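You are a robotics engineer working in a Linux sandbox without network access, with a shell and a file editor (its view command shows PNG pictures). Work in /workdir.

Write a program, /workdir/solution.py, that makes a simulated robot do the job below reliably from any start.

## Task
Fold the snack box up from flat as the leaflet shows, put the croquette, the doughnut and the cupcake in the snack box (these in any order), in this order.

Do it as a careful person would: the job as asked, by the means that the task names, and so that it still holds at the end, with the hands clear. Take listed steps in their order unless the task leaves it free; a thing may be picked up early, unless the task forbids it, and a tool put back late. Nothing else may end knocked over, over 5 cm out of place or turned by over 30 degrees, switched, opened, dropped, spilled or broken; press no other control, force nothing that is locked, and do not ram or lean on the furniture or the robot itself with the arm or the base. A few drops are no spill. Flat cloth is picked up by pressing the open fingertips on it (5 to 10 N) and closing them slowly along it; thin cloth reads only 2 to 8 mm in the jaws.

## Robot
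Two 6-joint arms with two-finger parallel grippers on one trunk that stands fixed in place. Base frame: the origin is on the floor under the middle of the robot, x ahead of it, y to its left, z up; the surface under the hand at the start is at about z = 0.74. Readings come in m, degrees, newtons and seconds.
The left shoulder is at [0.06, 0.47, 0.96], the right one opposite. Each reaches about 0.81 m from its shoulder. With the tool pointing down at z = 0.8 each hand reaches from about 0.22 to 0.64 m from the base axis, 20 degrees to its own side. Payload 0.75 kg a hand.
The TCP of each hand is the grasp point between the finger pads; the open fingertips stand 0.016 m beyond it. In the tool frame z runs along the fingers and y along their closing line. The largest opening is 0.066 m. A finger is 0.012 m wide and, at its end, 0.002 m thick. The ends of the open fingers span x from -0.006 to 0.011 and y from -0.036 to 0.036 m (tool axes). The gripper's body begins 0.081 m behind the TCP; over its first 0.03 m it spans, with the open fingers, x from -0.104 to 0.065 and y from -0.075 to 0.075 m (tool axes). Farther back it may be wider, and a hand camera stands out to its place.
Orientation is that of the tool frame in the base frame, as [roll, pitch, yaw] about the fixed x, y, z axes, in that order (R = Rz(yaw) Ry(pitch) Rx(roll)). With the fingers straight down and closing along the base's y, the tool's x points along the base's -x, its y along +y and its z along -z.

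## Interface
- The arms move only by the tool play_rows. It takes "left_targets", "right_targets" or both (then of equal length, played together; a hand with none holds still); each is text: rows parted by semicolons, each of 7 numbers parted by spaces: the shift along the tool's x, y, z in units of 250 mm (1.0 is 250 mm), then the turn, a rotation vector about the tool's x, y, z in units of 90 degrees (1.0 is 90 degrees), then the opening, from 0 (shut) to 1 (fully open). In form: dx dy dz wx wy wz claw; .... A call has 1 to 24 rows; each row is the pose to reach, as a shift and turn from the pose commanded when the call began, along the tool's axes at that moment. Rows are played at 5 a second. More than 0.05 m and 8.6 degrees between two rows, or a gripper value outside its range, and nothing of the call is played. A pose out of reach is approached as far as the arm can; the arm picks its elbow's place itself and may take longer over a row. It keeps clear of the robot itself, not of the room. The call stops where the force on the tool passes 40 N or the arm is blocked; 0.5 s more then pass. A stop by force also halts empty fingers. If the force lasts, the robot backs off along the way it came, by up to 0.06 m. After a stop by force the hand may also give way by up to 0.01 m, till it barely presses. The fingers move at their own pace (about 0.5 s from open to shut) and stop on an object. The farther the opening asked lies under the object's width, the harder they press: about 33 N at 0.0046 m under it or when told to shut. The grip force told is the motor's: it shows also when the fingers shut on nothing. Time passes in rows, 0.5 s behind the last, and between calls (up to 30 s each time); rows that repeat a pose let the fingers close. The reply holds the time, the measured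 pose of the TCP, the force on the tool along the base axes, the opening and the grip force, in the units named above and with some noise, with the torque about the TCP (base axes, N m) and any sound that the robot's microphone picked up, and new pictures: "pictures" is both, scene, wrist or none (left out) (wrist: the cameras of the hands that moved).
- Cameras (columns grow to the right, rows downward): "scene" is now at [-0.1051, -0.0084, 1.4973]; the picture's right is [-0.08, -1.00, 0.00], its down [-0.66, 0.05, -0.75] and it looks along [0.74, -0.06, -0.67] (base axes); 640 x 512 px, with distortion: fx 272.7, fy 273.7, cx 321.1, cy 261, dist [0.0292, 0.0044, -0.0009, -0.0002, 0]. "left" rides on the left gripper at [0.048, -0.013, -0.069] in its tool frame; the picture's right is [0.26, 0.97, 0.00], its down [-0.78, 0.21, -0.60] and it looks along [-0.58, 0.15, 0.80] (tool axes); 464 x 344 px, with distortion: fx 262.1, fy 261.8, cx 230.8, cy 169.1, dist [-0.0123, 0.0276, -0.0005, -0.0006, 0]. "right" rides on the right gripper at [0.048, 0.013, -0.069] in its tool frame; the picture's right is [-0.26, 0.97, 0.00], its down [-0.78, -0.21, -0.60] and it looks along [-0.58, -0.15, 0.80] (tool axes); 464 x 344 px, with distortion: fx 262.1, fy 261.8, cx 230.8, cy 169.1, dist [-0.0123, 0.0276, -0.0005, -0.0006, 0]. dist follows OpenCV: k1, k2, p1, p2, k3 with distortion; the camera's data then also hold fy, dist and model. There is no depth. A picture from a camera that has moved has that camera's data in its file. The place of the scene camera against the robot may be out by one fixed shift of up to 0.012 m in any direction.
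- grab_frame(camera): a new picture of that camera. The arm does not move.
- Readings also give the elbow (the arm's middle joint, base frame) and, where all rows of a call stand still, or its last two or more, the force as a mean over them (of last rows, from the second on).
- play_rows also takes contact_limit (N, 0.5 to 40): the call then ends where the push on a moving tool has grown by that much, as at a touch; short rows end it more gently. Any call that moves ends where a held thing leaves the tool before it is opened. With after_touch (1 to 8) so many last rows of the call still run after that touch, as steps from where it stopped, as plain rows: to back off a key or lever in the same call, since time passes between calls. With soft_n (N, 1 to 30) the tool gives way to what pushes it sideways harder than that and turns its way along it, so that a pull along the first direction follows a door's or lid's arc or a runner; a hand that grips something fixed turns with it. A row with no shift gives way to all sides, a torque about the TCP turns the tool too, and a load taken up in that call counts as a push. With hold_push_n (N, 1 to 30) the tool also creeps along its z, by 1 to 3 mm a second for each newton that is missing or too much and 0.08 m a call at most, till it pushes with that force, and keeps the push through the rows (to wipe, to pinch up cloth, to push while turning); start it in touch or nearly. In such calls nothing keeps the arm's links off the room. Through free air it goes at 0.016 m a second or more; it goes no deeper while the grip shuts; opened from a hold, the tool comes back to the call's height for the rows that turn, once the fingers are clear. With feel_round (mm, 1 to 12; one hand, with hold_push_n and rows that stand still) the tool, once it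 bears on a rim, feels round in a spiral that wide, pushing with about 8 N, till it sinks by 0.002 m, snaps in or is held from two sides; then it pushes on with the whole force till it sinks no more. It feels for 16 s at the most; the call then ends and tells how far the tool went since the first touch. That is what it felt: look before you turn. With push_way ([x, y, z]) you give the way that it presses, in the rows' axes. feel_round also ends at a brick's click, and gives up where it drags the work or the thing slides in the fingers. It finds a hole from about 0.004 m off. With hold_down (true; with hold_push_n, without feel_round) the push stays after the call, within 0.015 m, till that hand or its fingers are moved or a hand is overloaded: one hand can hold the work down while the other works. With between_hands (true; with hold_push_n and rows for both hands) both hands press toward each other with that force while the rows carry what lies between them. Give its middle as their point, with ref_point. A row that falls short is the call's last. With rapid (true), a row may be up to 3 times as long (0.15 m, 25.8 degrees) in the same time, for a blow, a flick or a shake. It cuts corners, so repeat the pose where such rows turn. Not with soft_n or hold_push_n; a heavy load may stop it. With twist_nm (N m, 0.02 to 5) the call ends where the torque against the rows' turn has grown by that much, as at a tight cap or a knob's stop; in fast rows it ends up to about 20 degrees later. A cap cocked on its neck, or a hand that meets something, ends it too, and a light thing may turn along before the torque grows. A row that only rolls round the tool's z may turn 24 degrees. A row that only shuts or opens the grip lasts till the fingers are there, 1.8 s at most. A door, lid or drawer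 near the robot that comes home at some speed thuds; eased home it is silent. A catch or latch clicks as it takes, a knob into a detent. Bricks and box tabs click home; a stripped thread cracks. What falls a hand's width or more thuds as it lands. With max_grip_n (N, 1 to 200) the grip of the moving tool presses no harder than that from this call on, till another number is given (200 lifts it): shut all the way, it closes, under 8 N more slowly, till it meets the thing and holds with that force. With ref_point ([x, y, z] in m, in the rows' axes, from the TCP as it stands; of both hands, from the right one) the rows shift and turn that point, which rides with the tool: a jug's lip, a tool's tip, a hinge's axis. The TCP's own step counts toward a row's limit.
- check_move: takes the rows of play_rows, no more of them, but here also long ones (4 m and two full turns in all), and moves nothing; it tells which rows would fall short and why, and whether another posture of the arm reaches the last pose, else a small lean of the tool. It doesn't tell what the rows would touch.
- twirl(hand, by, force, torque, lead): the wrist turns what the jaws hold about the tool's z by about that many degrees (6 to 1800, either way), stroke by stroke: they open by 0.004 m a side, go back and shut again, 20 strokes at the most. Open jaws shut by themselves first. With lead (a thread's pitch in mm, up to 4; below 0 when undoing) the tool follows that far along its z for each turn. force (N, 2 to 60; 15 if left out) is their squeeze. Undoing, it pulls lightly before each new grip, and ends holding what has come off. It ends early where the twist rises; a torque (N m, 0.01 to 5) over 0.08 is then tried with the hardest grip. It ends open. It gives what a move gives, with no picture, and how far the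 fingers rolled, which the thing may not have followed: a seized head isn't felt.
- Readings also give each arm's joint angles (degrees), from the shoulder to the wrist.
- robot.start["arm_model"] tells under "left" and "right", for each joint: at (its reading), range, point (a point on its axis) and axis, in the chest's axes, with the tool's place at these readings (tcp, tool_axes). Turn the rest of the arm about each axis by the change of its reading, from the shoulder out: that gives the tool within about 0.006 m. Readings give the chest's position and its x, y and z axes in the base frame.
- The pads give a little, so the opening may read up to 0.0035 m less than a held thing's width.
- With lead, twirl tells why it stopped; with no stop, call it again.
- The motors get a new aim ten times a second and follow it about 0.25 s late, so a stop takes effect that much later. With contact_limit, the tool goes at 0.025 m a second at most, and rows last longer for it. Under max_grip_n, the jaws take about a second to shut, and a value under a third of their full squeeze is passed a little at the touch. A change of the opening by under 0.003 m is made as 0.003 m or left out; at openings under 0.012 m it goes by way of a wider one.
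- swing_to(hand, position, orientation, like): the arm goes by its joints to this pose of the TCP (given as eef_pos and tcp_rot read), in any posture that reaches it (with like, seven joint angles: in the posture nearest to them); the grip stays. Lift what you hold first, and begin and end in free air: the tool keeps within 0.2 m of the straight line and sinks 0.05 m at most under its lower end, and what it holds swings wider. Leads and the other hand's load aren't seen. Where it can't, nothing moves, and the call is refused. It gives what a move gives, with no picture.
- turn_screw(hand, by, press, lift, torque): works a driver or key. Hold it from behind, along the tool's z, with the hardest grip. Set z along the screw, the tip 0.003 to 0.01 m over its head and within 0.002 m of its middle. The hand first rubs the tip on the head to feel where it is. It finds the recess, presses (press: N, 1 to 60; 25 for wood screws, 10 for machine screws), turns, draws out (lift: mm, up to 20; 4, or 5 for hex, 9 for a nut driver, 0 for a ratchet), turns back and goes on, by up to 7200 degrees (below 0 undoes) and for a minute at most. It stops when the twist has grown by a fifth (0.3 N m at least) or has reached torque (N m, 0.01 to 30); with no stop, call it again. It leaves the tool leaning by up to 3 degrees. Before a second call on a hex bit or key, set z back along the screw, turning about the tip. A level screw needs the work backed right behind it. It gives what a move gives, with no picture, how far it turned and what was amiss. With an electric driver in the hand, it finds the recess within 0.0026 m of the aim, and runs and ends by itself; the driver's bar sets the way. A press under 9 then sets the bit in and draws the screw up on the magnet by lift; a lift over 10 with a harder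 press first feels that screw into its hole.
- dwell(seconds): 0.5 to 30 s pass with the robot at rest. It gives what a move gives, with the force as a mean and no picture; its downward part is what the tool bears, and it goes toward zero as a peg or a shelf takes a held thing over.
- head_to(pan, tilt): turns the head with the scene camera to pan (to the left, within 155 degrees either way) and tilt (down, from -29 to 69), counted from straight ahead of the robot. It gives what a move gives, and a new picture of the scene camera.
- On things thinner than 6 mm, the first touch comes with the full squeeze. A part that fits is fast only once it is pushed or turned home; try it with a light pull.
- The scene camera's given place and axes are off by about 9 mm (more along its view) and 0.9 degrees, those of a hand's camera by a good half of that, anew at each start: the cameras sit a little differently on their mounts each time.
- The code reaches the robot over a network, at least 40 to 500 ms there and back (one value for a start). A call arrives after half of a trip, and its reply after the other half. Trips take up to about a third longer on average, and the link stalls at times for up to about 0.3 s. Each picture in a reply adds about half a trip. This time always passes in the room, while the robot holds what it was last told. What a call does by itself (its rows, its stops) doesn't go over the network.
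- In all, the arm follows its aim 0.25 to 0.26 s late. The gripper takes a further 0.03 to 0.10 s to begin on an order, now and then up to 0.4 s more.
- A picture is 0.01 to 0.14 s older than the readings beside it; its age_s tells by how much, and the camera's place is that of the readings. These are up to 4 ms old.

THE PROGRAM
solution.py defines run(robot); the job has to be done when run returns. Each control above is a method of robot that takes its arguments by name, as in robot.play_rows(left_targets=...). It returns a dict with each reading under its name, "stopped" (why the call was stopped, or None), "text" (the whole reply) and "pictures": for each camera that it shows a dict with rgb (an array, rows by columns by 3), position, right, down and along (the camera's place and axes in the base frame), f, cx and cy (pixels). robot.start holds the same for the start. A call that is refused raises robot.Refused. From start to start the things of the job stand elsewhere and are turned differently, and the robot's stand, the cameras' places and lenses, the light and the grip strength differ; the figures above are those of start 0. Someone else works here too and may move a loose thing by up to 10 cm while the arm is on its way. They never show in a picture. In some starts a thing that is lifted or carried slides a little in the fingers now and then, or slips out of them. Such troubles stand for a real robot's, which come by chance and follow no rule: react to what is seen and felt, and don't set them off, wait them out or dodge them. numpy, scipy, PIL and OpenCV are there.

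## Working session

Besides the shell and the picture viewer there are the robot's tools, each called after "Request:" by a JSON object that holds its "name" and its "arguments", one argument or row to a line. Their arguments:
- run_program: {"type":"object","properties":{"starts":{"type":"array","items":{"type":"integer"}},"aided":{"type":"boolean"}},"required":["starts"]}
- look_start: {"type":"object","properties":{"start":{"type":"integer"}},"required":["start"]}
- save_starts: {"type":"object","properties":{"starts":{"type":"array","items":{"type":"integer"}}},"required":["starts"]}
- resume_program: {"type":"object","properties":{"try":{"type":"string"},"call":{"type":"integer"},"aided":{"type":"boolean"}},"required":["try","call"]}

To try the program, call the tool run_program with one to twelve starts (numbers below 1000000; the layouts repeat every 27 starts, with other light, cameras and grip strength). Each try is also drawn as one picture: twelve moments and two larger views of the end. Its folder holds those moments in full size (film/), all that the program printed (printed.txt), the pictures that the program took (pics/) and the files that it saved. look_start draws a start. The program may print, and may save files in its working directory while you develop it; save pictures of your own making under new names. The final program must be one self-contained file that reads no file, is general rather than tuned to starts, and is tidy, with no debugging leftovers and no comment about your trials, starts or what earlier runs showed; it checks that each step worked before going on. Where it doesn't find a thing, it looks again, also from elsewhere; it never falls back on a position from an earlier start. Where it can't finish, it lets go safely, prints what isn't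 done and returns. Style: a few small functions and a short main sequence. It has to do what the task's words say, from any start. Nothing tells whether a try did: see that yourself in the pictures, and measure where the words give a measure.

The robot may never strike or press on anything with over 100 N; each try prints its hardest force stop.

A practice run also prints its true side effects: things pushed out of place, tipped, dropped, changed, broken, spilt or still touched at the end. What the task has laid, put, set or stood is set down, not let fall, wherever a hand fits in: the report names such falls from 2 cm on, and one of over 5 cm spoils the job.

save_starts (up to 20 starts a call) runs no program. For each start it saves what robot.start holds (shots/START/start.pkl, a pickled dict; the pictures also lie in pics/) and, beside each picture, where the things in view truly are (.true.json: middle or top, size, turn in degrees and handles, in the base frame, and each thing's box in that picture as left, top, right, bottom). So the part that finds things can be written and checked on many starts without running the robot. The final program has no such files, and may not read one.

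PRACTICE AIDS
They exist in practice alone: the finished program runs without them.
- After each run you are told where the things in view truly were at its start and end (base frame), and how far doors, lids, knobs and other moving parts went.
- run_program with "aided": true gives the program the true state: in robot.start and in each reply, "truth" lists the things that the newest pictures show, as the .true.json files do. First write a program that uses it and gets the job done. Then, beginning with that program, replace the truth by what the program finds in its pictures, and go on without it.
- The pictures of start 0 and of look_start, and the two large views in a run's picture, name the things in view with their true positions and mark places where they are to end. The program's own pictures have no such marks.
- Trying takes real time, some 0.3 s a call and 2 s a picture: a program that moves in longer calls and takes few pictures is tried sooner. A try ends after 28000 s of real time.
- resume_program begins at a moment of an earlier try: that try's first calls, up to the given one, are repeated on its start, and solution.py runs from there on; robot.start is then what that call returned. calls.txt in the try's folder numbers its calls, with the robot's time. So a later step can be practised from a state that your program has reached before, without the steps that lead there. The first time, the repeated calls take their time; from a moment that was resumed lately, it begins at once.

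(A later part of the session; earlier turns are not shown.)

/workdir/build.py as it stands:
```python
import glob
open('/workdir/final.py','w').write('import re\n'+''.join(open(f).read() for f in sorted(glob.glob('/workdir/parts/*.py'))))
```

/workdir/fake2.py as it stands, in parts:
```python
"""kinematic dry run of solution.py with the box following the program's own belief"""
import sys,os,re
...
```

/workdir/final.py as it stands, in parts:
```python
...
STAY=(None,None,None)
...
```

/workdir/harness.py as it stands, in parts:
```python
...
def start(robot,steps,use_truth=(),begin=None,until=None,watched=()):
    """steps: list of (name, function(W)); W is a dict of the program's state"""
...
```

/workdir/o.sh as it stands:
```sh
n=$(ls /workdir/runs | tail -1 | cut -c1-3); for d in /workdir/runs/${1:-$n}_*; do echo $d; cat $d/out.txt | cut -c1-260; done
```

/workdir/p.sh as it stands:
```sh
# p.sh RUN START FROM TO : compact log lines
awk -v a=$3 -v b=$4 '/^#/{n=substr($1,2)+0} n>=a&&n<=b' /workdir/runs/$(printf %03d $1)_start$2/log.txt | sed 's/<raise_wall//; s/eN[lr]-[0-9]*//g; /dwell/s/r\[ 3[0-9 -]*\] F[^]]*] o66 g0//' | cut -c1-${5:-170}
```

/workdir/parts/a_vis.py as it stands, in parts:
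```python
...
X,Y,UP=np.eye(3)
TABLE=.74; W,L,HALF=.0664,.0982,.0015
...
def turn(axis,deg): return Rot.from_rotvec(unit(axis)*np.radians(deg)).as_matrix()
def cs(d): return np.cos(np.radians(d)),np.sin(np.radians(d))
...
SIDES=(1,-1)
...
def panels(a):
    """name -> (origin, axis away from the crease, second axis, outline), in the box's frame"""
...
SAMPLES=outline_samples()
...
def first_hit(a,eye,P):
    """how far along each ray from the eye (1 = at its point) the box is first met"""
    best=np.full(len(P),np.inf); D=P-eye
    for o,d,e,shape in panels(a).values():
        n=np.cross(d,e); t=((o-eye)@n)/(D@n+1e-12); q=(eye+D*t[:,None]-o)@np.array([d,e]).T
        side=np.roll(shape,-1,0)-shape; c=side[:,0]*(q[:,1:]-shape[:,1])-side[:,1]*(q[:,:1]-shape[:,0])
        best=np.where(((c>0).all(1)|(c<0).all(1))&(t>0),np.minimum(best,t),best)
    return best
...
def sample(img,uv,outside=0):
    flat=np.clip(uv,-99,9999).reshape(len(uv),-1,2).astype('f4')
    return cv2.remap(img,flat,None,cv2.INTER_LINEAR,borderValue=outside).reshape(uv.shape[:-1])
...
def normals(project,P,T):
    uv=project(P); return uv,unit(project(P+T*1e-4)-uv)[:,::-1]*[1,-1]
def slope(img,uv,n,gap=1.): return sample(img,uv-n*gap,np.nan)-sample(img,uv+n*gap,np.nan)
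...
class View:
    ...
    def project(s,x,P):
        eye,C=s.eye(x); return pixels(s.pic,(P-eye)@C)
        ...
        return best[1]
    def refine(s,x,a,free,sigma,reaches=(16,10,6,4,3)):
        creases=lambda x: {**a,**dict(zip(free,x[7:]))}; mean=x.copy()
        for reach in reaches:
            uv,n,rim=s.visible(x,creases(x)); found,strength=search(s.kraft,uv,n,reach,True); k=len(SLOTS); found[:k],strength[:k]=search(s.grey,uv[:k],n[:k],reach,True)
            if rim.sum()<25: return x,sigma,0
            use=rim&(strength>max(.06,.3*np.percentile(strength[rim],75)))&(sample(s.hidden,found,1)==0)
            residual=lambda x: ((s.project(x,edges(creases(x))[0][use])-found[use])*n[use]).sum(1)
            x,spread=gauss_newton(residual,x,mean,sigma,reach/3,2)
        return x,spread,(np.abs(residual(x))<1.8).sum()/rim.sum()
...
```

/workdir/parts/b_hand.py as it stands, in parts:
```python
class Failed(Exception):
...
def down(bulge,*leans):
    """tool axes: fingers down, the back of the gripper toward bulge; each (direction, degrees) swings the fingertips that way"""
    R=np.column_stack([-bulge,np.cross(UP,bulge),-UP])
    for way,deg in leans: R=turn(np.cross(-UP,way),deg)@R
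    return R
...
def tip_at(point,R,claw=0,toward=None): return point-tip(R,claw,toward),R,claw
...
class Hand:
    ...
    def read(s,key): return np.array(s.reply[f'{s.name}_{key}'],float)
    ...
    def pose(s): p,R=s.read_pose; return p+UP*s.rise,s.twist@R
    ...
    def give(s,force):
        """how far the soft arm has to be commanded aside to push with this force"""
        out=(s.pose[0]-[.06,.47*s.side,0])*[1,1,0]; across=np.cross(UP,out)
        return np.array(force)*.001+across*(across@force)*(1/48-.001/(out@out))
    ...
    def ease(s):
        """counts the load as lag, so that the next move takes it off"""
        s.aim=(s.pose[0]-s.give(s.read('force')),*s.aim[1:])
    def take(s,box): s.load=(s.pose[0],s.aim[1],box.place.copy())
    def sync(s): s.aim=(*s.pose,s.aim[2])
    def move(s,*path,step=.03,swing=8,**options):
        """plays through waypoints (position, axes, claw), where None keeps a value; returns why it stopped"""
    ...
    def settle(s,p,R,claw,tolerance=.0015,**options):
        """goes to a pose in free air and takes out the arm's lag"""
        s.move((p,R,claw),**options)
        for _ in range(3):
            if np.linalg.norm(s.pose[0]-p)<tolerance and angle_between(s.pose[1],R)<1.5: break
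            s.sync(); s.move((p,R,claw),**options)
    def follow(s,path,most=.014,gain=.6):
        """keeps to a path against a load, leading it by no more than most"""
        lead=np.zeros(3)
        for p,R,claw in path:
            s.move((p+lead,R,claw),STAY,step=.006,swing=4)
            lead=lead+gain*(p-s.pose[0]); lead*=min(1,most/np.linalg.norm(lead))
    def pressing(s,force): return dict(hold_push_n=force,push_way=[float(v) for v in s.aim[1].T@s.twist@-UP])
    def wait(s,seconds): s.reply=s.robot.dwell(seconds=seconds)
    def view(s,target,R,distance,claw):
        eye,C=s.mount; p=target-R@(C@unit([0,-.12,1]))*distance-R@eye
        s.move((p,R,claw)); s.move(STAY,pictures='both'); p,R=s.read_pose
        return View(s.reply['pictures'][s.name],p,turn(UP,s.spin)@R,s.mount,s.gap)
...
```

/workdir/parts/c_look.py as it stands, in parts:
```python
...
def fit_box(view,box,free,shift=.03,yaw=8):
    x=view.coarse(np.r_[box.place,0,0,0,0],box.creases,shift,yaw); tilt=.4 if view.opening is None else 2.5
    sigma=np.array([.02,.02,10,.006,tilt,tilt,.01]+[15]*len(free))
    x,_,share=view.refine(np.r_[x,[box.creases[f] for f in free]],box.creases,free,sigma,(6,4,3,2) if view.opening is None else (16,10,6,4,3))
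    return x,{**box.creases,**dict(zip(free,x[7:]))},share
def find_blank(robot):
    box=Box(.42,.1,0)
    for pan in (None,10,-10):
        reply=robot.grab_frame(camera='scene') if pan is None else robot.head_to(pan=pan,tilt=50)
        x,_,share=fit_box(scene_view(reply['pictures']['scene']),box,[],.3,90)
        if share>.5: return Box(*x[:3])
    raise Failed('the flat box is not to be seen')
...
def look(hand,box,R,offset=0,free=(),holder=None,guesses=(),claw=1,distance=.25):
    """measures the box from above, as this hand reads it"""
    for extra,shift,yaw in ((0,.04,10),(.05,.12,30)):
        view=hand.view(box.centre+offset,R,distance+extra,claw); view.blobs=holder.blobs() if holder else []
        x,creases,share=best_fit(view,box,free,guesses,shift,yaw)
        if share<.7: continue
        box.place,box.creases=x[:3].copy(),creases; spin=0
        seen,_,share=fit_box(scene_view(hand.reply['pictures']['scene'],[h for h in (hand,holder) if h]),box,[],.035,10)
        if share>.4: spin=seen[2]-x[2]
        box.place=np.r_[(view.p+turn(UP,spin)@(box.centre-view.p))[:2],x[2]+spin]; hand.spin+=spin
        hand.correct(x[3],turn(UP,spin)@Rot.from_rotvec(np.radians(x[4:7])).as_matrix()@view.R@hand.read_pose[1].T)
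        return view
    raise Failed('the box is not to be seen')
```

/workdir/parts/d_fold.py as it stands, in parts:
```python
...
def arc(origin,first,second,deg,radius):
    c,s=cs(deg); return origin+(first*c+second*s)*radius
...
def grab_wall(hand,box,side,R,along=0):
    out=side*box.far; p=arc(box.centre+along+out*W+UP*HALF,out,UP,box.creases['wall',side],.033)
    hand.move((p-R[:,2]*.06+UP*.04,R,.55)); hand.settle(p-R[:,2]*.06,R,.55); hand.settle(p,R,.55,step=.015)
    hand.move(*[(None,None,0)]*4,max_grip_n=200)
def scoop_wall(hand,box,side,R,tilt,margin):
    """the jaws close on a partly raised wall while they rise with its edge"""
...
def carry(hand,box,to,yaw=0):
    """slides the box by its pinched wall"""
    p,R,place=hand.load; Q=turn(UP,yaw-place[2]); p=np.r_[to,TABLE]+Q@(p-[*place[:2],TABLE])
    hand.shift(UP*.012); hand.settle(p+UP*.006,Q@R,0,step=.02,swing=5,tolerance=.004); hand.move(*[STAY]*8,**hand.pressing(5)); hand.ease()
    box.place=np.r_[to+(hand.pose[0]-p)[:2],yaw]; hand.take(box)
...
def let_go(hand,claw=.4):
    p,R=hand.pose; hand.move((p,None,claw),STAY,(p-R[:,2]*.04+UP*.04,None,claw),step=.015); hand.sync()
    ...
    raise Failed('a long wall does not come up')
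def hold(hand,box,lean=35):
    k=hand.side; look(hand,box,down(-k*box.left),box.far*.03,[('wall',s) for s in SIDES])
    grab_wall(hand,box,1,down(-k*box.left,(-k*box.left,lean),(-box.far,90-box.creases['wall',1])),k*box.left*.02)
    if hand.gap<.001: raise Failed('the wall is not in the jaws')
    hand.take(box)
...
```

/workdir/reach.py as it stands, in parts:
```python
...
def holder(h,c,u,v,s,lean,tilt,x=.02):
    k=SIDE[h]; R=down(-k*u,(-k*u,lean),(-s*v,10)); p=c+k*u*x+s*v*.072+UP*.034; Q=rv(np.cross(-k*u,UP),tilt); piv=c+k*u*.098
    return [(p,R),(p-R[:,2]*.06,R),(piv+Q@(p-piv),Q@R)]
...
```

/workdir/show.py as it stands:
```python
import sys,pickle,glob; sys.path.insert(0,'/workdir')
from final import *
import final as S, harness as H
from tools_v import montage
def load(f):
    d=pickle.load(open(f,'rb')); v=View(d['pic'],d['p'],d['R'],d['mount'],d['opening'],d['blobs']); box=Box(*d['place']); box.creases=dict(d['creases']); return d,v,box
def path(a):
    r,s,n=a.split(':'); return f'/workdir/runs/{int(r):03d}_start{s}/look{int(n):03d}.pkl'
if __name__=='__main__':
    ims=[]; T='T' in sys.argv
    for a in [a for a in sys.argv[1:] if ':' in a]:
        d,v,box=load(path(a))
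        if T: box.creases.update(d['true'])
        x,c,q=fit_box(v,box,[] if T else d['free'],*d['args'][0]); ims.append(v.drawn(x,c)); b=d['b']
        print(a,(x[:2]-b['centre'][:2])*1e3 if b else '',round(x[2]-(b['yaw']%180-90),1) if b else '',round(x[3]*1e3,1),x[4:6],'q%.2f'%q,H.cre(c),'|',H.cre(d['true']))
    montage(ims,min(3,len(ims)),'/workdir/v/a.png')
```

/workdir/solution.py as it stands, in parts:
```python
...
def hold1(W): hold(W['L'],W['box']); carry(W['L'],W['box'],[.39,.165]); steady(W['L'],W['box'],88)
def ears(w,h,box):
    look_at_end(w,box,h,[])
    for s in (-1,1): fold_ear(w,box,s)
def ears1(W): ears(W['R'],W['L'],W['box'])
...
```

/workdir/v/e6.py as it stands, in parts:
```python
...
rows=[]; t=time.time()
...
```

```bash
cd /workdir && python3 - <<'E'
f='parts/a_vis.py'; s=open(f).read()
s=s.replace('''    def refine(s,x,a,free,sigma,reaches=(16,10,6,4,3)):
        creases=lambda x: {**a,**dict(zip(free,x[7:]))}; mean=x.copy()
''','''    def ear_angle(s,x,a,ear):
        """the angle at which the ear's cut edge lies on the strongest line"""
        eye=s.eye(x)[0]; rows=SAMPLES[ear][(SAMPLES[ear][:,0]>.02)&(SAMPLES[ear][:,1]>.012)]; offsets=np.arange(-3,3.1,.5); scores={}
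        for deg in range(-60,121,4):
            creases={**a,ear:deg}; o,d,e,_=panels(creases)[ear]; P=o+rows[:,:2]@[d,e]
            uv,n=normals(lambda P: s.project(x,P),P,rows[:,2:]@[e,-d]); ok=(first_hit(creases,eye,P)>.98)&(sample(s.hidden,uv,1)==0)
            steps=np.abs(np.nan_to_num(slope(s.grey,uv[:,None]+offsets[:,None]*n[:,None],n[:,None]))).max(1)
            scores[deg]=np.minimum(steps[ok],.2).sum()/(ok.sum()+2)
        s.scores=scores
        return max(scores,key=scores.get)
    def refine(s,x,a,free,sigma,mean,reaches):
        creases=lambda x: {**a,**dict(zip(free,x[7:]))}
''')
open(f,'w').write(s)
f='parts/c_look.py'; s=open(f).read()
a=s.index('    x,_,share=view.refine'); b=s.index('def find_blank')
s=s[:a]+'''    x=mean=np.r_[x,[box.creases[f] for f in free]]; reaches=(6,4,3,2) if view.opening is None else (16,10,6,4,3); best=(-1,x,0); noise=np.random.default_rng(0)
    for attempt in range(16):
        x,_,share=view.refine(x,box.creases,free,sigma,mean,reaches); merit=share-.005*(((x-mean)/sigma)[3:]**2).sum()
        if merit>best[0]: best=(merit,x,share)
        if best[2]>.93 or attempt>2 and best[2]<.4: break
        x=(mean if attempt%2 else best[1])+noise.normal(size=len(x))*sigma*.3*(attempt>0)
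    _,x,share=best
    return x,{**box.creases,**dict(zip(free,x[7:]))},share
'''+s[b:]
open(f,'w').write(s)
E
python3 build.py; cat > v/e10.py <<'E'
import sys; sys.path.insert(0,'/workdir')
from show import *
for f in sorted(sum([glob.glob(f'/workdir/runs/{g}/look*.pkl') for g in sys.argv[1].split(',')],[])):
    d,v,box=load(f); b=d['b']
    if not b or not len(d['blobs']): continue
    k=1 if d['p'][1]>b['centre'][1] else -1
    if d['true'].get(('outer',k),box.creases['outer',k])>20: continue
    for key,a in d['true'].items():
        if key[0] in('outer','inner','strip') and abs(box.creases[key]-a)>6: box.creases[key]=a
    x,c,q=S.fit_box(v,box,[('wall',1)],.04,10); out=''
    for s in SIDES:
        e=v.ear_angle(x,c,('ear',s,k)); lo=max(w for g,w in v.scores.items() if g<50); hi=max(w for g,w in v.scores.items() if g>=60)
        out+=f" | {e:4d}/{d['true'].get(('ear',s,k),np.nan):4.0f} {lo:.2f} {hi:.2f}"
    print(f.split('/')[-2][:11],f[-7:-4],k,'q%.2f'%q,out)
E
python3 v/e10.py '062_*,063_*,064_*'; python3 v/e6.py '064_*'
```

```text
062_start15 257 -1 q0.87  |    4/   0 0.11 0.07 |   -8/  -4 0.17 0.05
062_start15 259 -1 q0.92  |    4/   0 0.10 0.08 |   -4/  -4 0.17 0.05
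062_start21 239 -1 q0.95  |    4/   0 0.13 0.09 |   -4/  -1 0.17 0.06
062_start21 263 -1 q0.92  |   88/  88 0.05 0.17 |   68/  75 0.15 0.16
062_start5 192 -1 q0.95  |    4/   0 0.11 0.07 |    0/  -1 0.15 0.07
062_start5 220 -1 q0.90  |   92/  93 0.05 0.17 |   80/  78 0.13 0.17
062_start5 222 -1 q0.87  |   92/  93 0.06 0.16 |   80/  78 0.13 0.17
063_start21 343 1 q0.96  |   -4/   0 0.17 0.08 |    0/  -1 0.17 0.07
063_start21 370 1 q0.92  |   88/  90 0.03 0.17 |   84/  88 0.16 0.17
063_start21 392 1 q0.87  |   88/  90 0.03 0.17 |   -4/  88 0.17 0.17
063_start21 418 1 q0.92  |   88/  90 0.03 0.17 |   80/  87 0.16 0.17
063_start21 420 1 q0.87  |   88/  90 0.03 0.17 |   -4/  87 0.17 0.16
064_start12 193 -1 q0.92  |   -4/  -0 0.15 0.07 |   -4/  -5 0.17 0.06
064_start12 214 -1 q0.80  |   -8/  -8 0.16 0.07 |   80/  81 0.08 0.17
064_start15 182 -1 q0.90  |  -60/   0 0.14 0.07 |    0/  -1 0.17 0.05
064_start15 208 -1 q0.91  |   96/  92 0.14 0.17 |   84/  83 0.13 0.17
064_start15 287 1 q0.82  |   -4/  -0 0.17 0.08 |   -4/  -1 0.17 0.05
064_start15 289 1 q0.88  |    0/  -0 0.17 0.08 |   -4/  -1 0.17 0.06
064_start16 215 -1 q0.85  |    4/   0 0.14 0.09 |   -4/  -4 0.17 0.07
064_start16 241 -1 q0.94  |   92/  90 0.04 0.17 |   80/  78 0.09 0.16
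064_start2 237 -1 q0.92  |   -4/   0 0.17 0.07 |   -4/  -1 0.16 0.05
064_start2 262 -1 q0.75  |    4/   9 0.17 0.08 |   84/  85 0.11 0.17
064_start2 297 -1 q0.74  |    8/  10 0.15 0.07 |   84/  85 0.14 0.17
064_start2 299 -1 q0.69  |    4/  10 0.14 0.07 |   76/  85 0.14 0.17
064_start21 211 -1 q0.93  |    4/   0 0.16 0.08 |    0/  -1 0.17 0.06
064_start21 239 -1 q0.88  |   88/  89 0.04 0.17 |   72/  76 0.10 0.16
064_start21 326 1 q0.95  |   -4/   0 0.17 0.09 |    4/  -1 0.16 0.07
064_start21 352 1 q0.93  |   84/  83 0.06 0.17 |    0/  77 0.17 0.17
064_start7 211 -1 q0.86  |   -4/   0 0.15 0.09 |    0/  -1 0.17 0.04
064_start7 213 -1 q0.92  |    8/   0 0.13 0.09 |    0/  -1 0.17 0.05
064_start7 241 -1 q0.89  |   92/  92 0.03 0.17 |   88/  86 0.08 0.17
top 57 q [0.9 0.9 1. ] angle [2.4 4.6 5.5]
end 34 q [0.7 0.8 0.9] angle [ 2.   4.7 16. ]
time 0.54
```

```bash
cd /workdir && python3 - <<'E'
f='parts/a_vis.py'; s=open(f).read()
a=s.index('    def ear_angle'); b=s.index('    def refine')
s=s[:a]+'''    def shows_folded(s,x,a,ear):
        """whether the ear's cut edge shows as a line across the box's end"""
        eye=s.eye(x)[0]; rows=SAMPLES[ear][(SAMPLES[ear][:,0]>.02)&(SAMPLES[ear][:,1]>.012)]; offsets=np.arange(-3,3.1,.5)
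        for deg in range(60,121,4):
            creases={**a,ear:deg}; o,d,e,_=panels(creases)[ear]; P=o+rows[:,:2]@[d,e]
            uv,n=normals(lambda P: s.project(x,P),P,rows[:,2:]@[e,-d]); ok=(first_hit(creases,eye,P)>.98)&(sample(s.hidden,uv,1)==0)
            steps=np.abs(np.nan_to_num(slope(s.grey,uv[:,None]+offsets[:,None]*n[:,None],n[:,None]))).max(1)
            if np.minimum(steps[ok],.2).sum()>.125*(ok.sum()+2): return True
        return False
'''+s[b:]
open(f,'w').write(s)
f='parts/c_look.py'; s=open(f).read()
s=s.replace("        return view\n","        return view,x\n").replace("if share<.7: continue","if share<.7-extra*2: continue")
open(f,'w').write(s)
f='parts/d_fold.py'; s=open(f).read()
s=s.replace("(p-R[:,2]*.06+UP*.04,R,.55)); hand.settle(p-R[:,2]*.06,R,.55); hand.settle(p,R,.55,step=.015)","(p-R[:,2]*.06+UP*.04,R,.9)); hand.settle(p-R[:,2]*.06,R,.9); hand.settle(p,R,.9,step=.015)")
s=s.replace("    hand.move(*[(None,None,0)]*4,max_grip_n=200)\n","    hand.move(*[(None,None,claw) for claw in (.7,.5,.3,.15,0,0,0)],max_grip_n=200)\n")
a=s.index('def hold('); 
s=s[:a]+'''def hold(hand,box):
    k=hand.side; leaning=lambda *more: down(-k*box.left,(-k*box.left,35),*more)
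    for _ in range(3):
        look(hand,box,leaning(),box.far*.03,[('wall',s) for s in SIDES if box.creases['inner',-1]<45],wide=True)
        grab_wall(hand,box,1,leaning((-box.far,90-box.creases['wall',1])),k*box.left*.02)
        if hand.gap>.001: return hand.take(box)
        let_go(hand,1)
    raise Failed('the far wall does not get between the jaws')
def steady(hand,box,upright=91):
    """sets the held wall upright and presses the box on the table"""
    if box.creases['inner',-1]>90: upright=box.creases['wall',1]
    Q=turn(np.cross(box.far,UP),upright-box.creases['wall',1]); hand.sync(); p,R,_=hand.aim; crease=p*[1,1,0]+UP*TABLE
    hand.move((crease+Q@(p-crease),Q@R,0),swing=4); hand.load=(*hand.aim[:2],hand.load[2]); box.creases['wall',1]=upright
    hand.move(*[STAY]*8,hold_down=True,**hand.pressing(10))
def slanted(hand,box,lean=33): return down(box.far,(-hand.side*box.left,lean))
def look_at_end(hand,box,holder,free=(),guesses=()):
    free=[*free] if box.creases['inner',-1]>90 else [('wall',1),*free]
    return look(hand,box,slanted(hand,box),hand.side*box.left*.09,free,holder,guesses)
def fold_ear(hand,box,side,first,radius):
    """a fingertip sweeps the ear round, well past its place"""
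    out,end,R=side*box.far,hand.side*box.left,slanted(hand,box); crease=arc(box.centre+end*.095+out*W,out,UP,box.creases['wall',side],.012)
    at=lambda deg: tip_at(arc(crease,end,-out,deg,np.interp(deg,(10,70),(radius,.047))),R); p=at(first)[0]+out*(.047-radius)
    hand.move((p+UP*.07,R,0)); hand.settle(p+UP*.05,R,0); hand.settle(p,R,0,step=.015)
    for part in np.array_split(np.linspace(first,138,16)[1:],3):
        hand.move(*map(at,part),step=.008)
        if np.linalg.norm(hand.pose[0]-hand.aim[0])>.018: return hand.move((hand.pose[0]+end*.02,R,0),(hand.pose[0]+end*.03+UP*.07,R,0),step=.012)
    hand.wait(5); hand.move(*map(at,np.linspace(138,60,7)),(at(60)[0]+UP*.06+end*.03,R,0),step=.012); box.creases['ear',side,hand.side]=80
def fold_ears(hand,box,holder):
    k=hand.side; todo=[-1,1]; look_at_end(hand,box,holder)
    for first,shorter in ((-48,0),(-70,.006),(-70,0),(-70,.01)):
        for side in todo: fold_ear(hand,box,side,first,(.045 if side<0 else .037)-shorter)
        view,x=look_at_end(hand,box,holder,guesses=[{('ear',s,k):0} for s in SIDES])
        todo=[s for s in (-1,1) if not view.shows_folded(x,box.creases,('ear',s,k))]; box.creases.update({('ear',s,k):0 if s in todo else 83 for s in SIDES})
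        if not todo: return
    raise Failed('an ear does not stay folded in')
def lift_flap(hand,box,holder):
    """the holder tips the box up, a finger goes under the end flap and lifts it"""
    end=hand.side*box.left; crease=box.centre+end*L; at=lambda out,up,lean=48: tip_at(crease+end*out+UP*up,slanted(hand,box,lean),1,end)
    holder.sync(); p,R,_=holder.aim; holder.ease(); holder.settle(p+UP*.006,R,0,tolerance=.003); pivot=box.centre-end*.2; Q=turn(np.cross(end,UP),9.7)
    hand.move(at(.135,.1)); holder.settle(pivot+Q@(p-pivot),Q@R,0,swing=4)
    hand.settle(*at(.125,.06),step=.015); hand.settle(*at(.076,.025),step=.01)
    holder.move((p,R,0),step=.005,swing=2); holder.move(*[STAY]*8,hold_down=True,**holder.pressing(10))
    hand.follow([at(r*cs(deg)[0],r*cs(deg)[1],48-(deg-35)*.2) for r,deg in ((.074,32),(.068,45),(.062,60),(.06,75),(.06,88),(.06,98))])
    hand.wait(2); hand.move(at(.016,.058,37),at(.042,.042,37),at(.125,.09,37),step=.012); hand.sync()
def end_state(k,outer,strip=0,inner=0): return {('outer',k):outer,('strip',k):strip,('inner',k):inner}
def raise_end(hand,box,holder):
    k=hand.side
    for _ in range(3):
        steady(holder,box); lift_flap(hand,box,holder); box.creases.update(end_state(k,49))
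        look_at_end(hand,box,holder,[('outer',k)],[end_state(k,deg) for deg in (0,25)])
        if box.creases['outer',k]>35: return
    raise Failed('an end wall does not come up')
def nudge_near_wall(hand,box):
    """sets the free long wall upright, else its ear stands too high for the end wall to roll over it"""
    R=slanted(hand,box); at=lambda out,up: tip_at(box.centre+hand.side*box.left*.06-box.far*(W+out)+UP*up,R)
    hand.move(at(.04,.11)); hand.settle(*at(.04,.034),step=.015,tolerance=.003); hand.follow([at(.02,.034),at(.01,.034),at(.005,.034)],most=.008)
    hand.move(at(.035,.04),at(.04,.11),step=.015); box.creases['wall',-1]=max(box.creases['wall',-1],84)
OVER=[(78,53,35,0),(45,54,35,0),(24,72,35,25),(4,82,35,50),(-12,82,35,50),(-24,73,33,50),(-32,60,28,52)]
OVER_AGAIN=[(-4,90,35,62),(-6,62,35,62),(-22,62,35,60),(-38,62,33,58),(-37,55,26,56)]
DOWN=[(-34,47,20,54),(-31,34,10,52),(-27,20,3,48),(-26,9,0,44)]
def roll_flap(hand,box):
    """the inner finger rolls the flap over the ears and down, then the jaws squeeze it and press its tabs home"""
    end=hand.side*box.left; crease=box.centre+end*L; before=hand.clicks
    path=[tip_at(crease+(end*out+UP*up)/1e3,slanted(hand,box,lean),gap/66,-end) for out,up,lean,gap in (OVER_AGAIN if box.creases['inner',hand.side]>30 else OVER)+DOWN]
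    p,R,claw=path[0]; hand.move((p+end*.022+UP*.05,R,claw),(p+end*.022+UP*.022,R,claw)); hand.settle(p,R,claw); hand.follow(path[1:])
    for claw in (.5,.35,.25,.15,0,0):
        hand.move((hand.aim[0]+.5*hand.give(hand.read('force')*[1,1,0]),None,claw),STAY,STAY,max_grip_n=200)
    for grip in (8,14,20):
        if hand.clicks-before<2: hand.move(*[STAY]*5,max_grip_n=grip,**hand.pressing(18))
    hand.sync(); let_go(hand)
    return hand.clicks-before
def lock_end(hand,box,holder):
    k=hand.side; locked,sprung=end_state(k,90,82,99),[end_state(k,51,33,70),end_state(k,52,55,50)]
    for _ in range(4):
        nudge_near_wall(hand,box); clicked=roll_flap(hand,box); box.creases.update(locked if clicked else sprung[0])
        look_at_end(hand,box,holder,guesses=[locked,*sprung,end_state(k,50)])
        if box.creases['inner',k]>90: return box.creases.update({('wall',1):90,('wall',-1):88,('ear',1,k):90,('ear',-1,k):90})
        steady(holder,box)
    raise Failed('an end wall does not lock')
'''
s=s.replace(",wide=True","")
open(f,'w').write(s)
f='solution.py'; s=open(f).read()
a=s.index('def ears('); 
s=s[:a]+'''def ears1(W): fold_ears(W['R'],W['box'],W['L'])
def raise1(W): raise_end(W['R'],W['box'],W['L'])
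def slide(W): carry(W['L'],W['box'],[.385,.09]); steady(W['L'],W['box']); look_at_end(W['R'],W['box'],W['L'],[('outer',-1)])
def roll1(W): lock_end(W['R'],W['box'],W['L'])
def hold2(W):
    L,R,box=W['L'],W['R'],W['box']; carry(L,box,[.39,.075]); let_go(L); L.move(([.33,.36,.95],down(X,(-Y,33)),1)); hold(R,box); steady(R,box)
def ears2(W): fold_ears(W['L'],W['box'],W['R'])
def raise2(W): raise_end(W['L'],W['box'],W['R'])
def roll2(W): lock_end(W['L'],W['box'],W['R'])
STEPS=[(f.__name__,f) for f in (init,near,near2,far,hold1,ears1,raise1,slide,roll1,hold2,ears2,raise2,roll2)]
def run(robot): H.start(robot,STEPS,watched=('pinch_wall','roll_flap','nudge_near_wall'))
'''
open(f,'w').write(s)
E
python3 build.py; cat fake2.py | head -70
```

```text
"""kinematic dry run of solution.py with the box following the program's own belief"""
import sys,os,re
sys.path.insert(0,'/workdir')
src=open('/workdir/fake.py').read().split("os.makedirs")[0]; exec(src)
import final as S, harness as H
def fit(view,box,free,*a,**k): return np.r_[box.place,0,0,0,0],box.creases,1.
S.fit_box=fit
S.find_blank=lambda r: (lambda t: S.Box(*t['centre'][:2],t['yaw']%180-90))([t for t in r.start['truth'] if t['name']=='snack box'][0])
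H.truth_creases=lambda *a:(None,{})
S.Hand.gap=property(lambda s: max(float(s.read('opening')),.002 ))
os.makedirs('/tmp/fake',exist_ok=True); os.chdir('/tmp/fake')
f=Fake(int(sys.argv[1])); runpy.run_path('/workdir/solution.py')['run'](f)
print(''.join(l[:150] for l in open('out.txt') if 'look#' not in l and 'stopped in row 1 row' not in l))
```

```bash
cd /workdir && sed -i 's/^S.fit_box=fit/S.fit_box=fit; S.View.shows_folded=lambda *a: True; S.Hand.clicks=property(lambda s: s.__dict__.__setitem__("k",s.__dict__.get("k",0)+1) or s.k,lambda s,v: None)/' fake2.py && python3 fake2.py 3 | tail -18 | cut -c1-140
```

```text
== near2 #116 0s 
 ! #205 0s touch_down:288<scoop_wall l[504 306 25] F[0 0 0] o66 g0 stopped in row 2 row's line 
  pinch_wall #212 1.0 o2 
== far #217 0s 
== hold1 #228 0s 
== ears1 #248 0s 
== raise1 #267 0s 
== slide #274 0s 
  nudge_near_wall #280  o2 
  roll_flap #299 23.0 o26 
== roll1 #301 0s 
== hold2 #314 0s 
== ears2 #334 0s 
== raise2 #354 0s 
  nudge_near_wall #360  o2 
  roll_flap #379 23.0 o26 
== roll2 #381 0s 
```

```bash
cd /workdir && grep -H "== hold1" runs/064_*/out.txt | cut -c1-60
```

```text
runs/064_start12/out.txt:== hold1 #191 318s [397 164 y0] F90
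runs/064_start15/out.txt:== hold1 #180 307s [390 169 y0] F88
runs/064_start16/out.txt:== hold1 #213 324s [391 156 y0] F87
runs/064_start2/out.txt:== hold1 #235 371s [398 167 y-1] F85
runs/064_start21/out.txt:== hold1 #209 322s [391 157 y1] F83
runs/064_start7/out.txt:== hold1 #209 374s [391 162 y0] F87 
```

Request:
{"name": "resume_program", "arguments": {
  "try": "064_start12",
  "call": 191,
  "aided": true
}}

```text
start 12: the program ran to its end; ended at 753 s after 248 calls; force stops 0; side effects: snack box front is still touched; picture: runs/065_start12/film.png
truly, at the start (base frame, m): snack box middle [0.386, 0.219, 0.741], turned 126.0 degrees; croquette middle [0.472, -0.147, 0.759], turned 43.0 degrees; snack box inside top [0.383, 0.217, 0.743], turned 126.0 degrees; doughnut middle [0.53, -0.209, 0.756], turned 43.0 degrees; cupcake middle [0.59, -0.274, 0.763], turned 43.0 degrees; snack box back wall middle [0.313, 0.166, 0.741], turned to 0.0 degrees (shut 90.0, open 0.0); snack box left outer wall middle [0.459, 0.121, 0.741], turned to 0.0 degrees (shut 90.0, open 0.0); snack box left back ear middle [0.388, 0.066, 0.741], turned to 0.0 degrees (shut 90.0, open 0.0); snack box front wall middle [0.459, 0.273, 0.741], turned to 0.0 degrees (shut 90.0, open 0.0); snack box left wall top middle [0.475, 0.099, 0.741], turned to 0.0 degrees (shut 90.0, open 0.0); snack box right outer wall middle [0.314, 0.318, 0.741], turned to 0.0 degrees (shut 90.0, open 0.0); snack box left front ear middle [0.532, 0.172, 0.741], turned to 0.0 degrees (shut 90.0, open 0.0); snack box left inner wall middle [0.491, 0.077, 0.741], turned to 0.0 degrees (shut 90.0, open 0.0); cake tray middle [0.53, -0.209, 0.746], turned 43.0 degrees; snack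 box right back ear middle [0.241, 0.267, 0.741], turned to 0.0 degrees (shut 90.0, open 0.0); snack box right wall top middle [0.298, 0.34, 0.741], turned to 0.0 degrees (shut 90.0, open 0.0)
truly, at the end (base frame, m): snack box middle [0.434, 0.076, 0.741], turned 87.0 degrees; croquette middle [0.477, -0.15, 0.759], turned 42.0 degrees; snack box inside top [0.43, 0.076, 0.743], turned 87.0 degrees; doughnut middle [0.534, -0.214, 0.756], turned 42.0 degrees; cupcake middle [0.593, -0.279, 0.763], turned 42.0 degrees; snack box front wall middle [0.5, 0.073, 0.766], turned to 91.6 degrees (shut 90.0, open 0.0); snack box left inner wall middle [0.43, -0.015, 0.767], turned to 98.0 degrees (shut 90.0, open 0.0); snack box left wall top middle [0.43, -0.019, 0.79], turned to 81.0 degrees (shut 90.0, open 0.0); snack box left outer wall middle [0.429, -0.022, 0.766], turned to 89.5 degrees (shut 90.0, open 0.0); snack box right inner wall middle [0.438, 0.168, 0.767], turned to 100.1 degrees (shut 90.0, open 0.0); snack box back wall middle [0.368, 0.079, 0.766], turned to 91.3 degrees (shut 90.0, open 0.0); snack box right wall top middle [0.438, 0.171, 0.79], turned to 78.9 degrees (shut 90.0, open 0.0); snack box right outer wall middle [0.438, 0.175, 0.766], turned to 89.5 degrees (shut 90.0, open 0.0); cake tray middle [0.534, -0.214, 0.746], turned 42.0 degrees; snack box leaflet middle [0.714, 0.247, 0.873], turned -99.0 degrees
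truly, parts that move: snack box back wall turns from 90 (shut) to 0 (open) degrees: 0 at the start, 0 to 144.5 on the way, 91.3 at the end; snack box left outer wall turns from 90 (shut) to 0 (open) degrees: 0 at the start, 0 to 90.6 on the way, 89.5 at the end; snack box left back ear turns from 90 (shut) to 0 (open) degrees: 0 at the start, -17.8 to 134.6 on the way, 89.6 at the end; snack box front wall turns from 90 (shut) to 0 (open) degrees: 0 at the start, 0 to 129.4 on the way, 91.6 at the end; snack box left wall top turns from 90 (shut) to 0 (open) degrees: 0 at the start, -0.2 to 99.7 on the way, 81 at the end; snack box right outer wall turns from 90 (shut) to 0 (open) degrees: 0 at the start, -0.1 to 90.9 on the way, 89.5 at the end; snack box left front ear turns from 90 (shut) to 0 (open) degrees: 0 at the start, -0.1 to 127.5 on the way, 89.6 at the end; snack box left inner wall turns from 90 (shut) to 0 (open) degrees: 0 at the start, 0 to 105.1 on the way, 98 at the end
```

Request:
{"name": "resume_program", "arguments": {
  "try": "064_start7",
  "call": 209,
  "aided": true
}}

```text
start 7: the program ran to its end; ended at 772 s after 206 calls; force stops 0; side effects: snack box back is still touched; picture: runs/066_start7/film.png
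truly, at the start (base frame, m): snack box middle [0.327, 0.101, 0.741], turned -131.0 degrees; croquette middle [0.375, -0.237, 0.759], turned 59.0 degrees; snack box inside top [0.33, 0.098, 0.743], turned -131.0 degrees; doughnut middle [0.448, -0.281, 0.756], turned 59.0 degrees; cupcake middle [0.523, -0.327, 0.763], turned 59.0 degrees; snack box right outer wall middle [0.246, 0.009, 0.741], turned to 0.0 degrees (shut 90.0, open 0.0); cake tray middle [0.448, -0.281, 0.746], turned 59.0 degrees; snack box right wall top middle [0.228, -0.012, 0.741], turned to 0.0 degrees (shut 90.0, open 0.0); snack box right back ear middle [0.311, -0.052, 0.741], turned to 0.0 degrees (shut 90.0, open 0.0); snack box back wall middle [0.395, 0.041, 0.741], turned to 0.0 degrees (shut 90.0, open 0.0); snack box right inner wall middle [0.21, -0.032, 0.741], turned to 0.0 degrees (shut 90.0, open 0.0); snack box front wall middle [0.259, 0.16, 0.741], turned to 0.0 degrees (shut 90.0, open 0.0); snack box left outer wall middle [0.408, 0.192, 0.741], turned to 0.0 degrees (shut 90.0, open 0.0); snack box left back ear middle [0.476, 0.135, 0.741], turned to 0.0 degrees (shut 90.0, open 0.0); snack box left front ear middle [0.342, 0.253, 0.741], turned to 0.0 degrees (shut 90.0, open 0.0); snack box left wall top middle [0.426, 0.213, 0.741], turned to 0.0 degrees (shut 90.0, open 0.0)
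truly, at the end (base frame, m): snack box middle [0.416, 0.089, 0.741], turned -92.0 degrees; croquette middle [0.375, -0.237, 0.759], turned 59.0 degrees; snack box inside top [0.42, 0.089, 0.743], turned -92.0 degrees; doughnut middle [0.448, -0.281, 0.756], turned 59.0 degrees; cupcake middle [0.523, -0.327, 0.763], turned 59.0 degrees; snack box back wall middle [0.482, 0.086, 0.766], turned to 91.6 degrees (shut 90.0, open 0.0); snack box right inner wall middle [0.412, -0.002, 0.767], turned to 97.3 degrees (shut 90.0, open 0.0); snack box right outer wall middle [0.412, -0.009, 0.766], turned to 89.5 degrees (shut 90.0, open 0.0); snack box right wall top middle [0.412, -0.006, 0.79], turned to 81.7 degrees (shut 90.0, open 0.0); snack box left wall top middle [0.42, 0.184, 0.79], turned to 82.2 degrees (shut 90.0, open 0.0); snack box front wall middle [0.349, 0.092, 0.766], turned to 90.5 degrees (shut 90.0, open 0.0); snack box left inner wall middle [0.42, 0.181, 0.767], turned to 96.9 degrees (shut 90.0, open 0.0); snack box left outer wall middle [0.42, 0.188, 0.766], turned to 89.5 degrees (shut 90.0, open 0.0); snack box leaflet middle [0.679, 0.105, 0.873], turned -91.0 degrees; cake tray middle [0.448, -0.281, 0.746], turned 59.0 degrees
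truly, parts that move: snack box right outer wall turns from 90 (shut) to 0 (open) degrees: 0 at the start, 0 to 91.5 on the way, 89.5 at the end; snack box right wall top turns from 90 (shut) to 0 (open) degrees: 0 at the start, -0.1 to 98.6 on the way, 81.7 at the end; snack box right back ear turns from 90 (shut) to 0 (open) degrees: 0 at the start, 0 to 154.1 on the way, 89.6 at the end; snack box back wall turns from 90 (shut) to 0 (open) degrees: 0 at the start, 0 to 129.1 on the way, 91.6 at the end; snack box right inner wall turns from 90 (shut) to 0 (open) degrees: 0 at the start, 0 to 99.2 on the way, 97.3 at the end; snack box front wall turns from 90 (shut) to 0 (open) degrees: 0 at the start, 0 to 138.9 on the way, 90.5 at the end; snack box left outer wall turns from 90 (shut) to 0 (open) degrees: 0 at the start, 0 to 90.6 on the way, 89.5 at the end; snack box left back ear turns from 90 (shut) to 0 (open) degrees: 0 at the start, 0 to 156.4 on the way, 89.6 at the end
```

Request:
{"name": "resume_program", "arguments": {
  "try": "064_start21",
  "call": 209,
  "aided": true
}}

```text
start 21: the program ran to its end; ended at 812 s after 311 calls; force stops 2, the hardest at 40 N; side effects: snack box front is still touched; picture: runs/067_start21/film.png
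truly, at the start (base frame, m): snack box middle [0.321, 0.117, 0.741], turned 101.0 degrees; croquette middle [0.298, -0.375, 0.759], turned 146.0 degrees; snack box inside top [0.318, 0.116, 0.743], turned 101.0 degrees; doughnut middle [0.346, -0.305, 0.756], turned 146.0 degrees; cupcake middle [0.396, -0.233, 0.763], turned 146.0 degrees; cake tray middle [0.346, -0.305, 0.746], turned 146.0 degrees; snack box left outer wall middle [0.345, -0.003, 0.741], turned to 0.0 degrees (shut 90.0, open 0.0); snack box front wall middle [0.41, 0.135, 0.741], turned to 0.0 degrees (shut 90.0, open 0.0); snack box left wall top middle [0.351, -0.03, 0.741], turned to 0.0 degrees (shut 90.0, open 0.0); snack box left front ear middle [0.433, 0.013, 0.741], turned to 0.0 degrees (shut 90.0, open 0.0); snack box back wall middle [0.233, 0.1, 0.741], turned to 0.0 degrees (shut 90.0, open 0.0); snack box left inner wall middle [0.356, -0.056, 0.741], turned to 0.0 degrees (shut 90.0, open 0.0); snack box left back ear middle [0.258, -0.022, 0.741], turned to 0.0 degrees (shut 90.0, open 0.0); snack box right outer wall middle [0.298, 0.237, 0.741], turned to 0.0 degrees (shut 90.0, open 0.0); snack box right front ear middle [0.385, 0.257, 0.741], turned to 0.0 degrees (shut 90.0, open 0.0); snack box right wall top middle [0.292, 0.264, 0.741], turned to 0.0 degrees (shut 90.0, open 0.0)
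truly, at the end (base frame, m): snack box middle [0.404, 0.093, 0.742], turned 89.0 degrees; croquette middle [0.298, -0.375, 0.759], turned 146.0 degrees; snack box inside top [0.4, 0.093, 0.743], turned 89.0 degrees; doughnut middle [0.346, -0.305, 0.756], turned 146.0 degrees; cupcake middle [0.396, -0.233, 0.763], turned 146.0 degrees; snack box front wall middle [0.47, 0.091, 0.766], turned to 91.6 degrees (shut 90.0, open 0.0); snack box left front ear middle [0.439, -0.003, 0.763], turned to 89.6 degrees (shut 90.0, open 0.0); snack box left inner wall middle [0.402, 0.001, 0.768], turned to 107.6 degrees (shut 90.0, open 0.0); snack box left outer wall middle [0.402, -0.006, 0.766], turned to 89.8 degrees (shut 90.0, open 0.0); snack box left wall top middle [0.402, -0.003, 0.791], turned to 71.1 degrees (shut 90.0, open 0.0); snack box right inner wall middle [0.407, 0.201, 0.799], turned to 52.0 degrees (shut 90.0, open 0.0); snack box left back ear middle [0.362, -0.002, 0.767], turned to 89.6 degrees (shut 90.0, open 0.0); snack box right front ear middle [0.443, 0.187, 0.763], turned to 88.4 degrees (shut 90.0, open 0.0); snack box right wall top middle [0.408, 0.221, 0.782], turned to 41.4 degrees (shut 90.0, open 0.0); snack box back wall middle [0.335, 0.094, 0.766], turned to 84.0 degrees (shut 90.0, open 0.0); snack box right back ear middle [0.367, 0.192, 0.767], turned to 82.5 degrees (shut 90.0, open 0.0)
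truly, parts that move: snack box left outer wall turns from 90 (shut) to 0 (open) degrees: 0 at the start, 0 to 90.6 on the way, 89.8 at the end; snack box front wall turns from 90 (shut) to 0 (open) degrees: 0 at the start, 0 to 129.3 on the way, 91.6 at the end; snack box left wall top turns from 90 (shut) to 0 (open) degrees: 0 at the start, 0 to 80.1 on the way, 71.1 at the end; snack box left front ear turns from 90 (shut) to 0 (open) degrees: 0 at the start, 0 to 146.7 on the way, 89.6 at the end; snack box back wall turns from 90 (shut) to 0 (open) degrees: 0 at the start, 0 to 138.8 on the way, 84 at the end; snack box left inner wall turns from 90 (shut) to 0 (open) degrees: 0 at the start, 0 to 108.7 on the way, 107.6 at the end; snack box left back ear turns from 90 (shut) to 0 (open) degrees: 0 at the start, -9 to 130.1 on the way, 89.6 at the end; snack box right outer wall turns from 90 (shut) to 0 (open) degrees: 0 at the start, 0 to 90.9 on the way, 51.2 at the end
```

```bash
cd /workdir; for r in 065 066 067; do ./o.sh $r | grep -v "scene y" | sed 's/or[89][0-9] sr[78][0-9] ir[0-9]* /Rlock /; s/eN[lr]-[0-9]//; s/stopped in row . (\(right\|left\) hand)//' | cut -c1-150; done
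```

```text
/workdir/runs/065_start12
 ! #220 372s fold_ear:392<fold_ears r[496 40 91] F[-1 -1 0] o0 g25 [397 162 y-1] F90 N82  eNr78 right hand out of reach, approached as far as the arm 
 ! #222 374s settle:227<fold_ear r[497 41 71] F[0 0 0] o0 g25 [397 162 y-1] F90 N82  eNr78 right hand out of reach, approached as far as the arm can: 
 ! #223 375s settle:227<fold_ear r[497 39 64] F[ 0 0 -1] o0 g25 [397 162 y-1] F90 N82  eNr78 right hand out of reach, approached as far as the arm can
 ! #224 376s settle:227<fold_ear r[499 40 72] F[-3 -2 0] o0 g25 [397 162 y-1] F90 N82  eNr78 right hand out of reach, approached as far as the arm can
 ! #225 377s settle:224<fold_ear r[500 40 47] F[0 1 1] o0 g25 [397 162 y-1] F90 N82  eNr78 right hand out of reach, approached as far as the arm can: 
 ! #226 378s settle:227<fold_ear r[500 39 44] F[1 1 1] o0 g25 [397 162 y-1] F90 N82  eNr78 right hand out of reach, approached as far as the arm can: 
 ! #227 379s settle:227<fold_ear r[499 39 43] F[1 1 1] o0 g25 [397 162 y-1] F90 N82  eNr78 right hand out of reach, approached as far as the arm can: 
 ! #228 380s settle:227<fold_ear r[499 39 42] F[0 0 1] o0 g25 [397 162 y-1] F90 N82  eNr78 right hand out of reach, approached as far as the arm can: 
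== ears1 #235 399s [398 162 y-1] F91 N82 eFr74  eNr78
== raise1 #261 441s [405 164 y0] F90 N80 or48 sr4 eFr87 eNr78
== slide #271 456s [397 84 y0] F90 N80 or47 sr4 eFr87  eNr78
  nudge_near_wall #278  o0 [403 85 y1] F90 N85 or46 sr4 eFr87  eNr82
 ! #303 508s let_go:358<roll_flap r[384 -23 66] F[ 0 0 -2] o27 g0 [403 81 y1 t1] F91 N88 Rlock eFr90  eNr90 heard: click, click
  roll_flap #303 2.0 o27 [403 81 y1 t1] F91 N88 Rlock eFr90  eNr90
== roll1 #305 511s [403 81 y1] F91 N88 Rlock eFr90  eNr90
== hold2 #325 548s [398 74 y1 t1] F90 N88 Rlock eFr90  eNr90
== ears2 #377 650s [413 72 y-1] F90 N90 Rlock eFl100 eNl79
== raise2 #405 697s [426 74 y-1] F91 N88 ol49 Rlock eFl99 eNl85
  nudge_near_wall #412  o0 [434 74 y-2] F92 N92 ol48 Rlock eFl99 eNl88
 ! #428 736s roll_flap:436<lock_end l[427 166 18] F[0 0 2] o17 g6 [433 77 y-3] F92 N91 ol89 or90 sl74 sr81 il96 ir98 eFl90 eNl90 : the held thing left
 ! #430 739s roll_flap:436<lock_end l[427 170 18] F[0 0 3] o9 g2 [433 77 y-3] F92 N91 ol90 or90 sl76 sr81 il104 ir98 eFl90 eNl90 : the held thing left
  roll_flap #437 0.0 o27 [434 76 y-3] F92 N91 ol90 or90 sl78 sr81 il101 ir98 eFl90 eNl90
== roll2 #439 753s [434 76 y-3] F92 N91 ol90 or90 sl79 sr81 il100 ir98 eFl90 eNl90
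/workdir/runs/066_start7
== ears1 #240 439s [391 161 y-1] F87 N79 eFr90 eNr86
== raise1 #268 488s [401 161 y-1] F89 N78 or49 eFr90 eNr86
== slide #278 510s [388 83 y0] F89 N78 or49 eFr90 eNr86
  nudge_near_wall #287  o0 [391 81 y1] F89 N82 or49 eFr90 eNr86
 ! #303 555s roll_flap:436<lock_end r[387 -13 26] F[ 0 -2 0] o10 g2 [388 75 y0] F89 N88 Rlock eFr90 eNr90 : the held thing left the tool; the comma he
  roll_flap #307 2.0 o26 [387 75 y0] F90 N88 Rlock eFr90 eNr90
== roll1 #309 564s [388 75 y0] F90 N88 Rlock eFr90 eNr90
== hold2 #331 612s [397 78 y-1] F90 N88 Rlock eFr90
== ears2 #356 668s [400 80 y-1] F90 N89 Rlock eFl92 eNl79
== raise2 #382 715s [411 87 y-2] F91 N88 ol49 Rlock eFl92 eNl85 eNr90
  nudge_near_wall #389  o0 [417 87 y-3] F92 N92 ol50 Rlock eFl92 eNl88 eNr90
 ! #406 758s roll_flap:436<lock_end l[413 179 22] F[ 1 -1 -1] o23 g0 [415 92 y-3] F92 N91 ol88 or90 sl77 sr82 il88 ir97 eFl90 eNl90 eNr90 : the held t
 ! #408 761s roll_flap:436<lock_end l[410 180 21] F[-1 2 2] o17 g0 [415 91 y-3] F92 N91 ol90 or90 sl80 sr82 il99 ir97 eFl90 eNl90 eNr90 : the held thi
 ! #409 762s roll_flap:436<lock_end l[410 180 21] F[0 1 2] o17 g1 [415 91 y-3] F92 N91 ol90 or90 sl80 sr82 il99 ir97 eFl90 eNl90 eNr90 heard: click, c
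  roll_flap #413 2.0 o26 [416 89 y-2] F92 N90 ol90 or90 sl82 sr82 il97 ir97 eFl90 eNl90 eNr90
== roll2 #415 772s [416 89 y-2] F92 N90 ol90 or90 sl82 sr82 il97 ir97 eFl90 eNl90
/workdir/runs/067_start21
== ears1 #238 377s [393 157 y0] F84 N80 eFr86 eNr75
== raise1 #263 416s [398 158 y0] F88 N76 or48 eFr86 eNr76
== slide #273 431s [388 80 y0] F88 N76 or48 eFr86 eNr75
  nudge_near_wall #280  o0 [391 78 y1] F89 N81 or46 eFr86 eNr79
 ! #297 465s roll_flap:436<lock_end r[376 -12 22] F[0 2 0] o12 g1 [388 71 y1] F89 N84 Rlock eFr90 eNr90 : the held thing left the tool; the comma 
 ! #304 474s let_go:358<roll_flap r[374 -12 19] F[ 2 3 -1] o14 g0 [389 73 y0] F89 N84 Rlock eFr90 eNr90 : the force on the tool passed its limit 
  roll_flap #304 0.0 o14 [389 73 y0] F89 N84 Rlock eFr90 eNr90
== roll1 #306 476s [389 73 y0] F89 N84 Rlock eFr90 eNr90
== hold2 #324 514s [397 74 y-1] F89 N84 Rlock eFr90
== ears2 #352 568s [399 77 y-1] F90 N84 Rlock eFl82 eNl82 eNr90
== raise2 #380 609s [412 84 y0] F91 N84 ol50 or90 sl2 sr71 ir108 eFl88 eNl82 eNr90
  nudge_near_wall #387  o0 [416 87 y-2] F92 N91 ol50 or90 sl2 sr71 ir108 eFl88 eNl88 eNr90
  roll_flap #412 0.0 o27 [410 92 y-2] F92 N88 ol65 or90 sl61 sr71 il46 ir108 eFl89 eNl87 eNr90
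  nudge_near_wall #423  o0 [416 93 y-4] F92 N90 ol51 or90 sl56 sr71 il44 ir108 eFl88 eNl87
 ! #436 690s follow:232<roll_flap l[424 191 30] F[0 1 1] o43 g0 [416 93 y-4] F92 N87 ol62 or90 sl47 sr71 il44 ir108 eFl89 eNl87 : the held thing left 
 ! #447 705s let_go:358<roll_flap l[418 200 70] F[-1 1 -2] o26 g1 [413 93 y-2] F92 N84 ol60 or90 sl38 sr71 il32 ir108 eFl89 eNl84 : the held thing lef
  roll_flap #448 0.0 o26 [413 93 y-2] F92 N84 ol52 or90 sl43 sr71 il35 ir108 eFl88 eNl82
  nudge_near_wall #460  o0 [417 94 y-5] F92 N85 ol52 or90 sl50 sr71 il38 ir108 eFl88 eNl83 eNr90
  roll_flap #482 0.0 o38 [411 103 y-2 t13] F92 N85 ol53 or90 sl24 sr71 il95 ir108 eFl88 eNl84 eNr90
  nudge_near_wall #493  o0 [413 94 y-4] F92 N87 ol51 or90 sl50 sr71 il52 ir108 eFl88 eNl85
  roll_flap #516 0.0 o38 [408 102 y-2 t13] F92 N86 ol53 or90 sl26 sr71 il95 ir108 eFl88 eNl84
FAILED roll2 an end wall does not lock [404 93 y-1] F92 N84 ol51 or90 sl41 sr71 il52 ir108 eFl88 eNl82 eNr90
```

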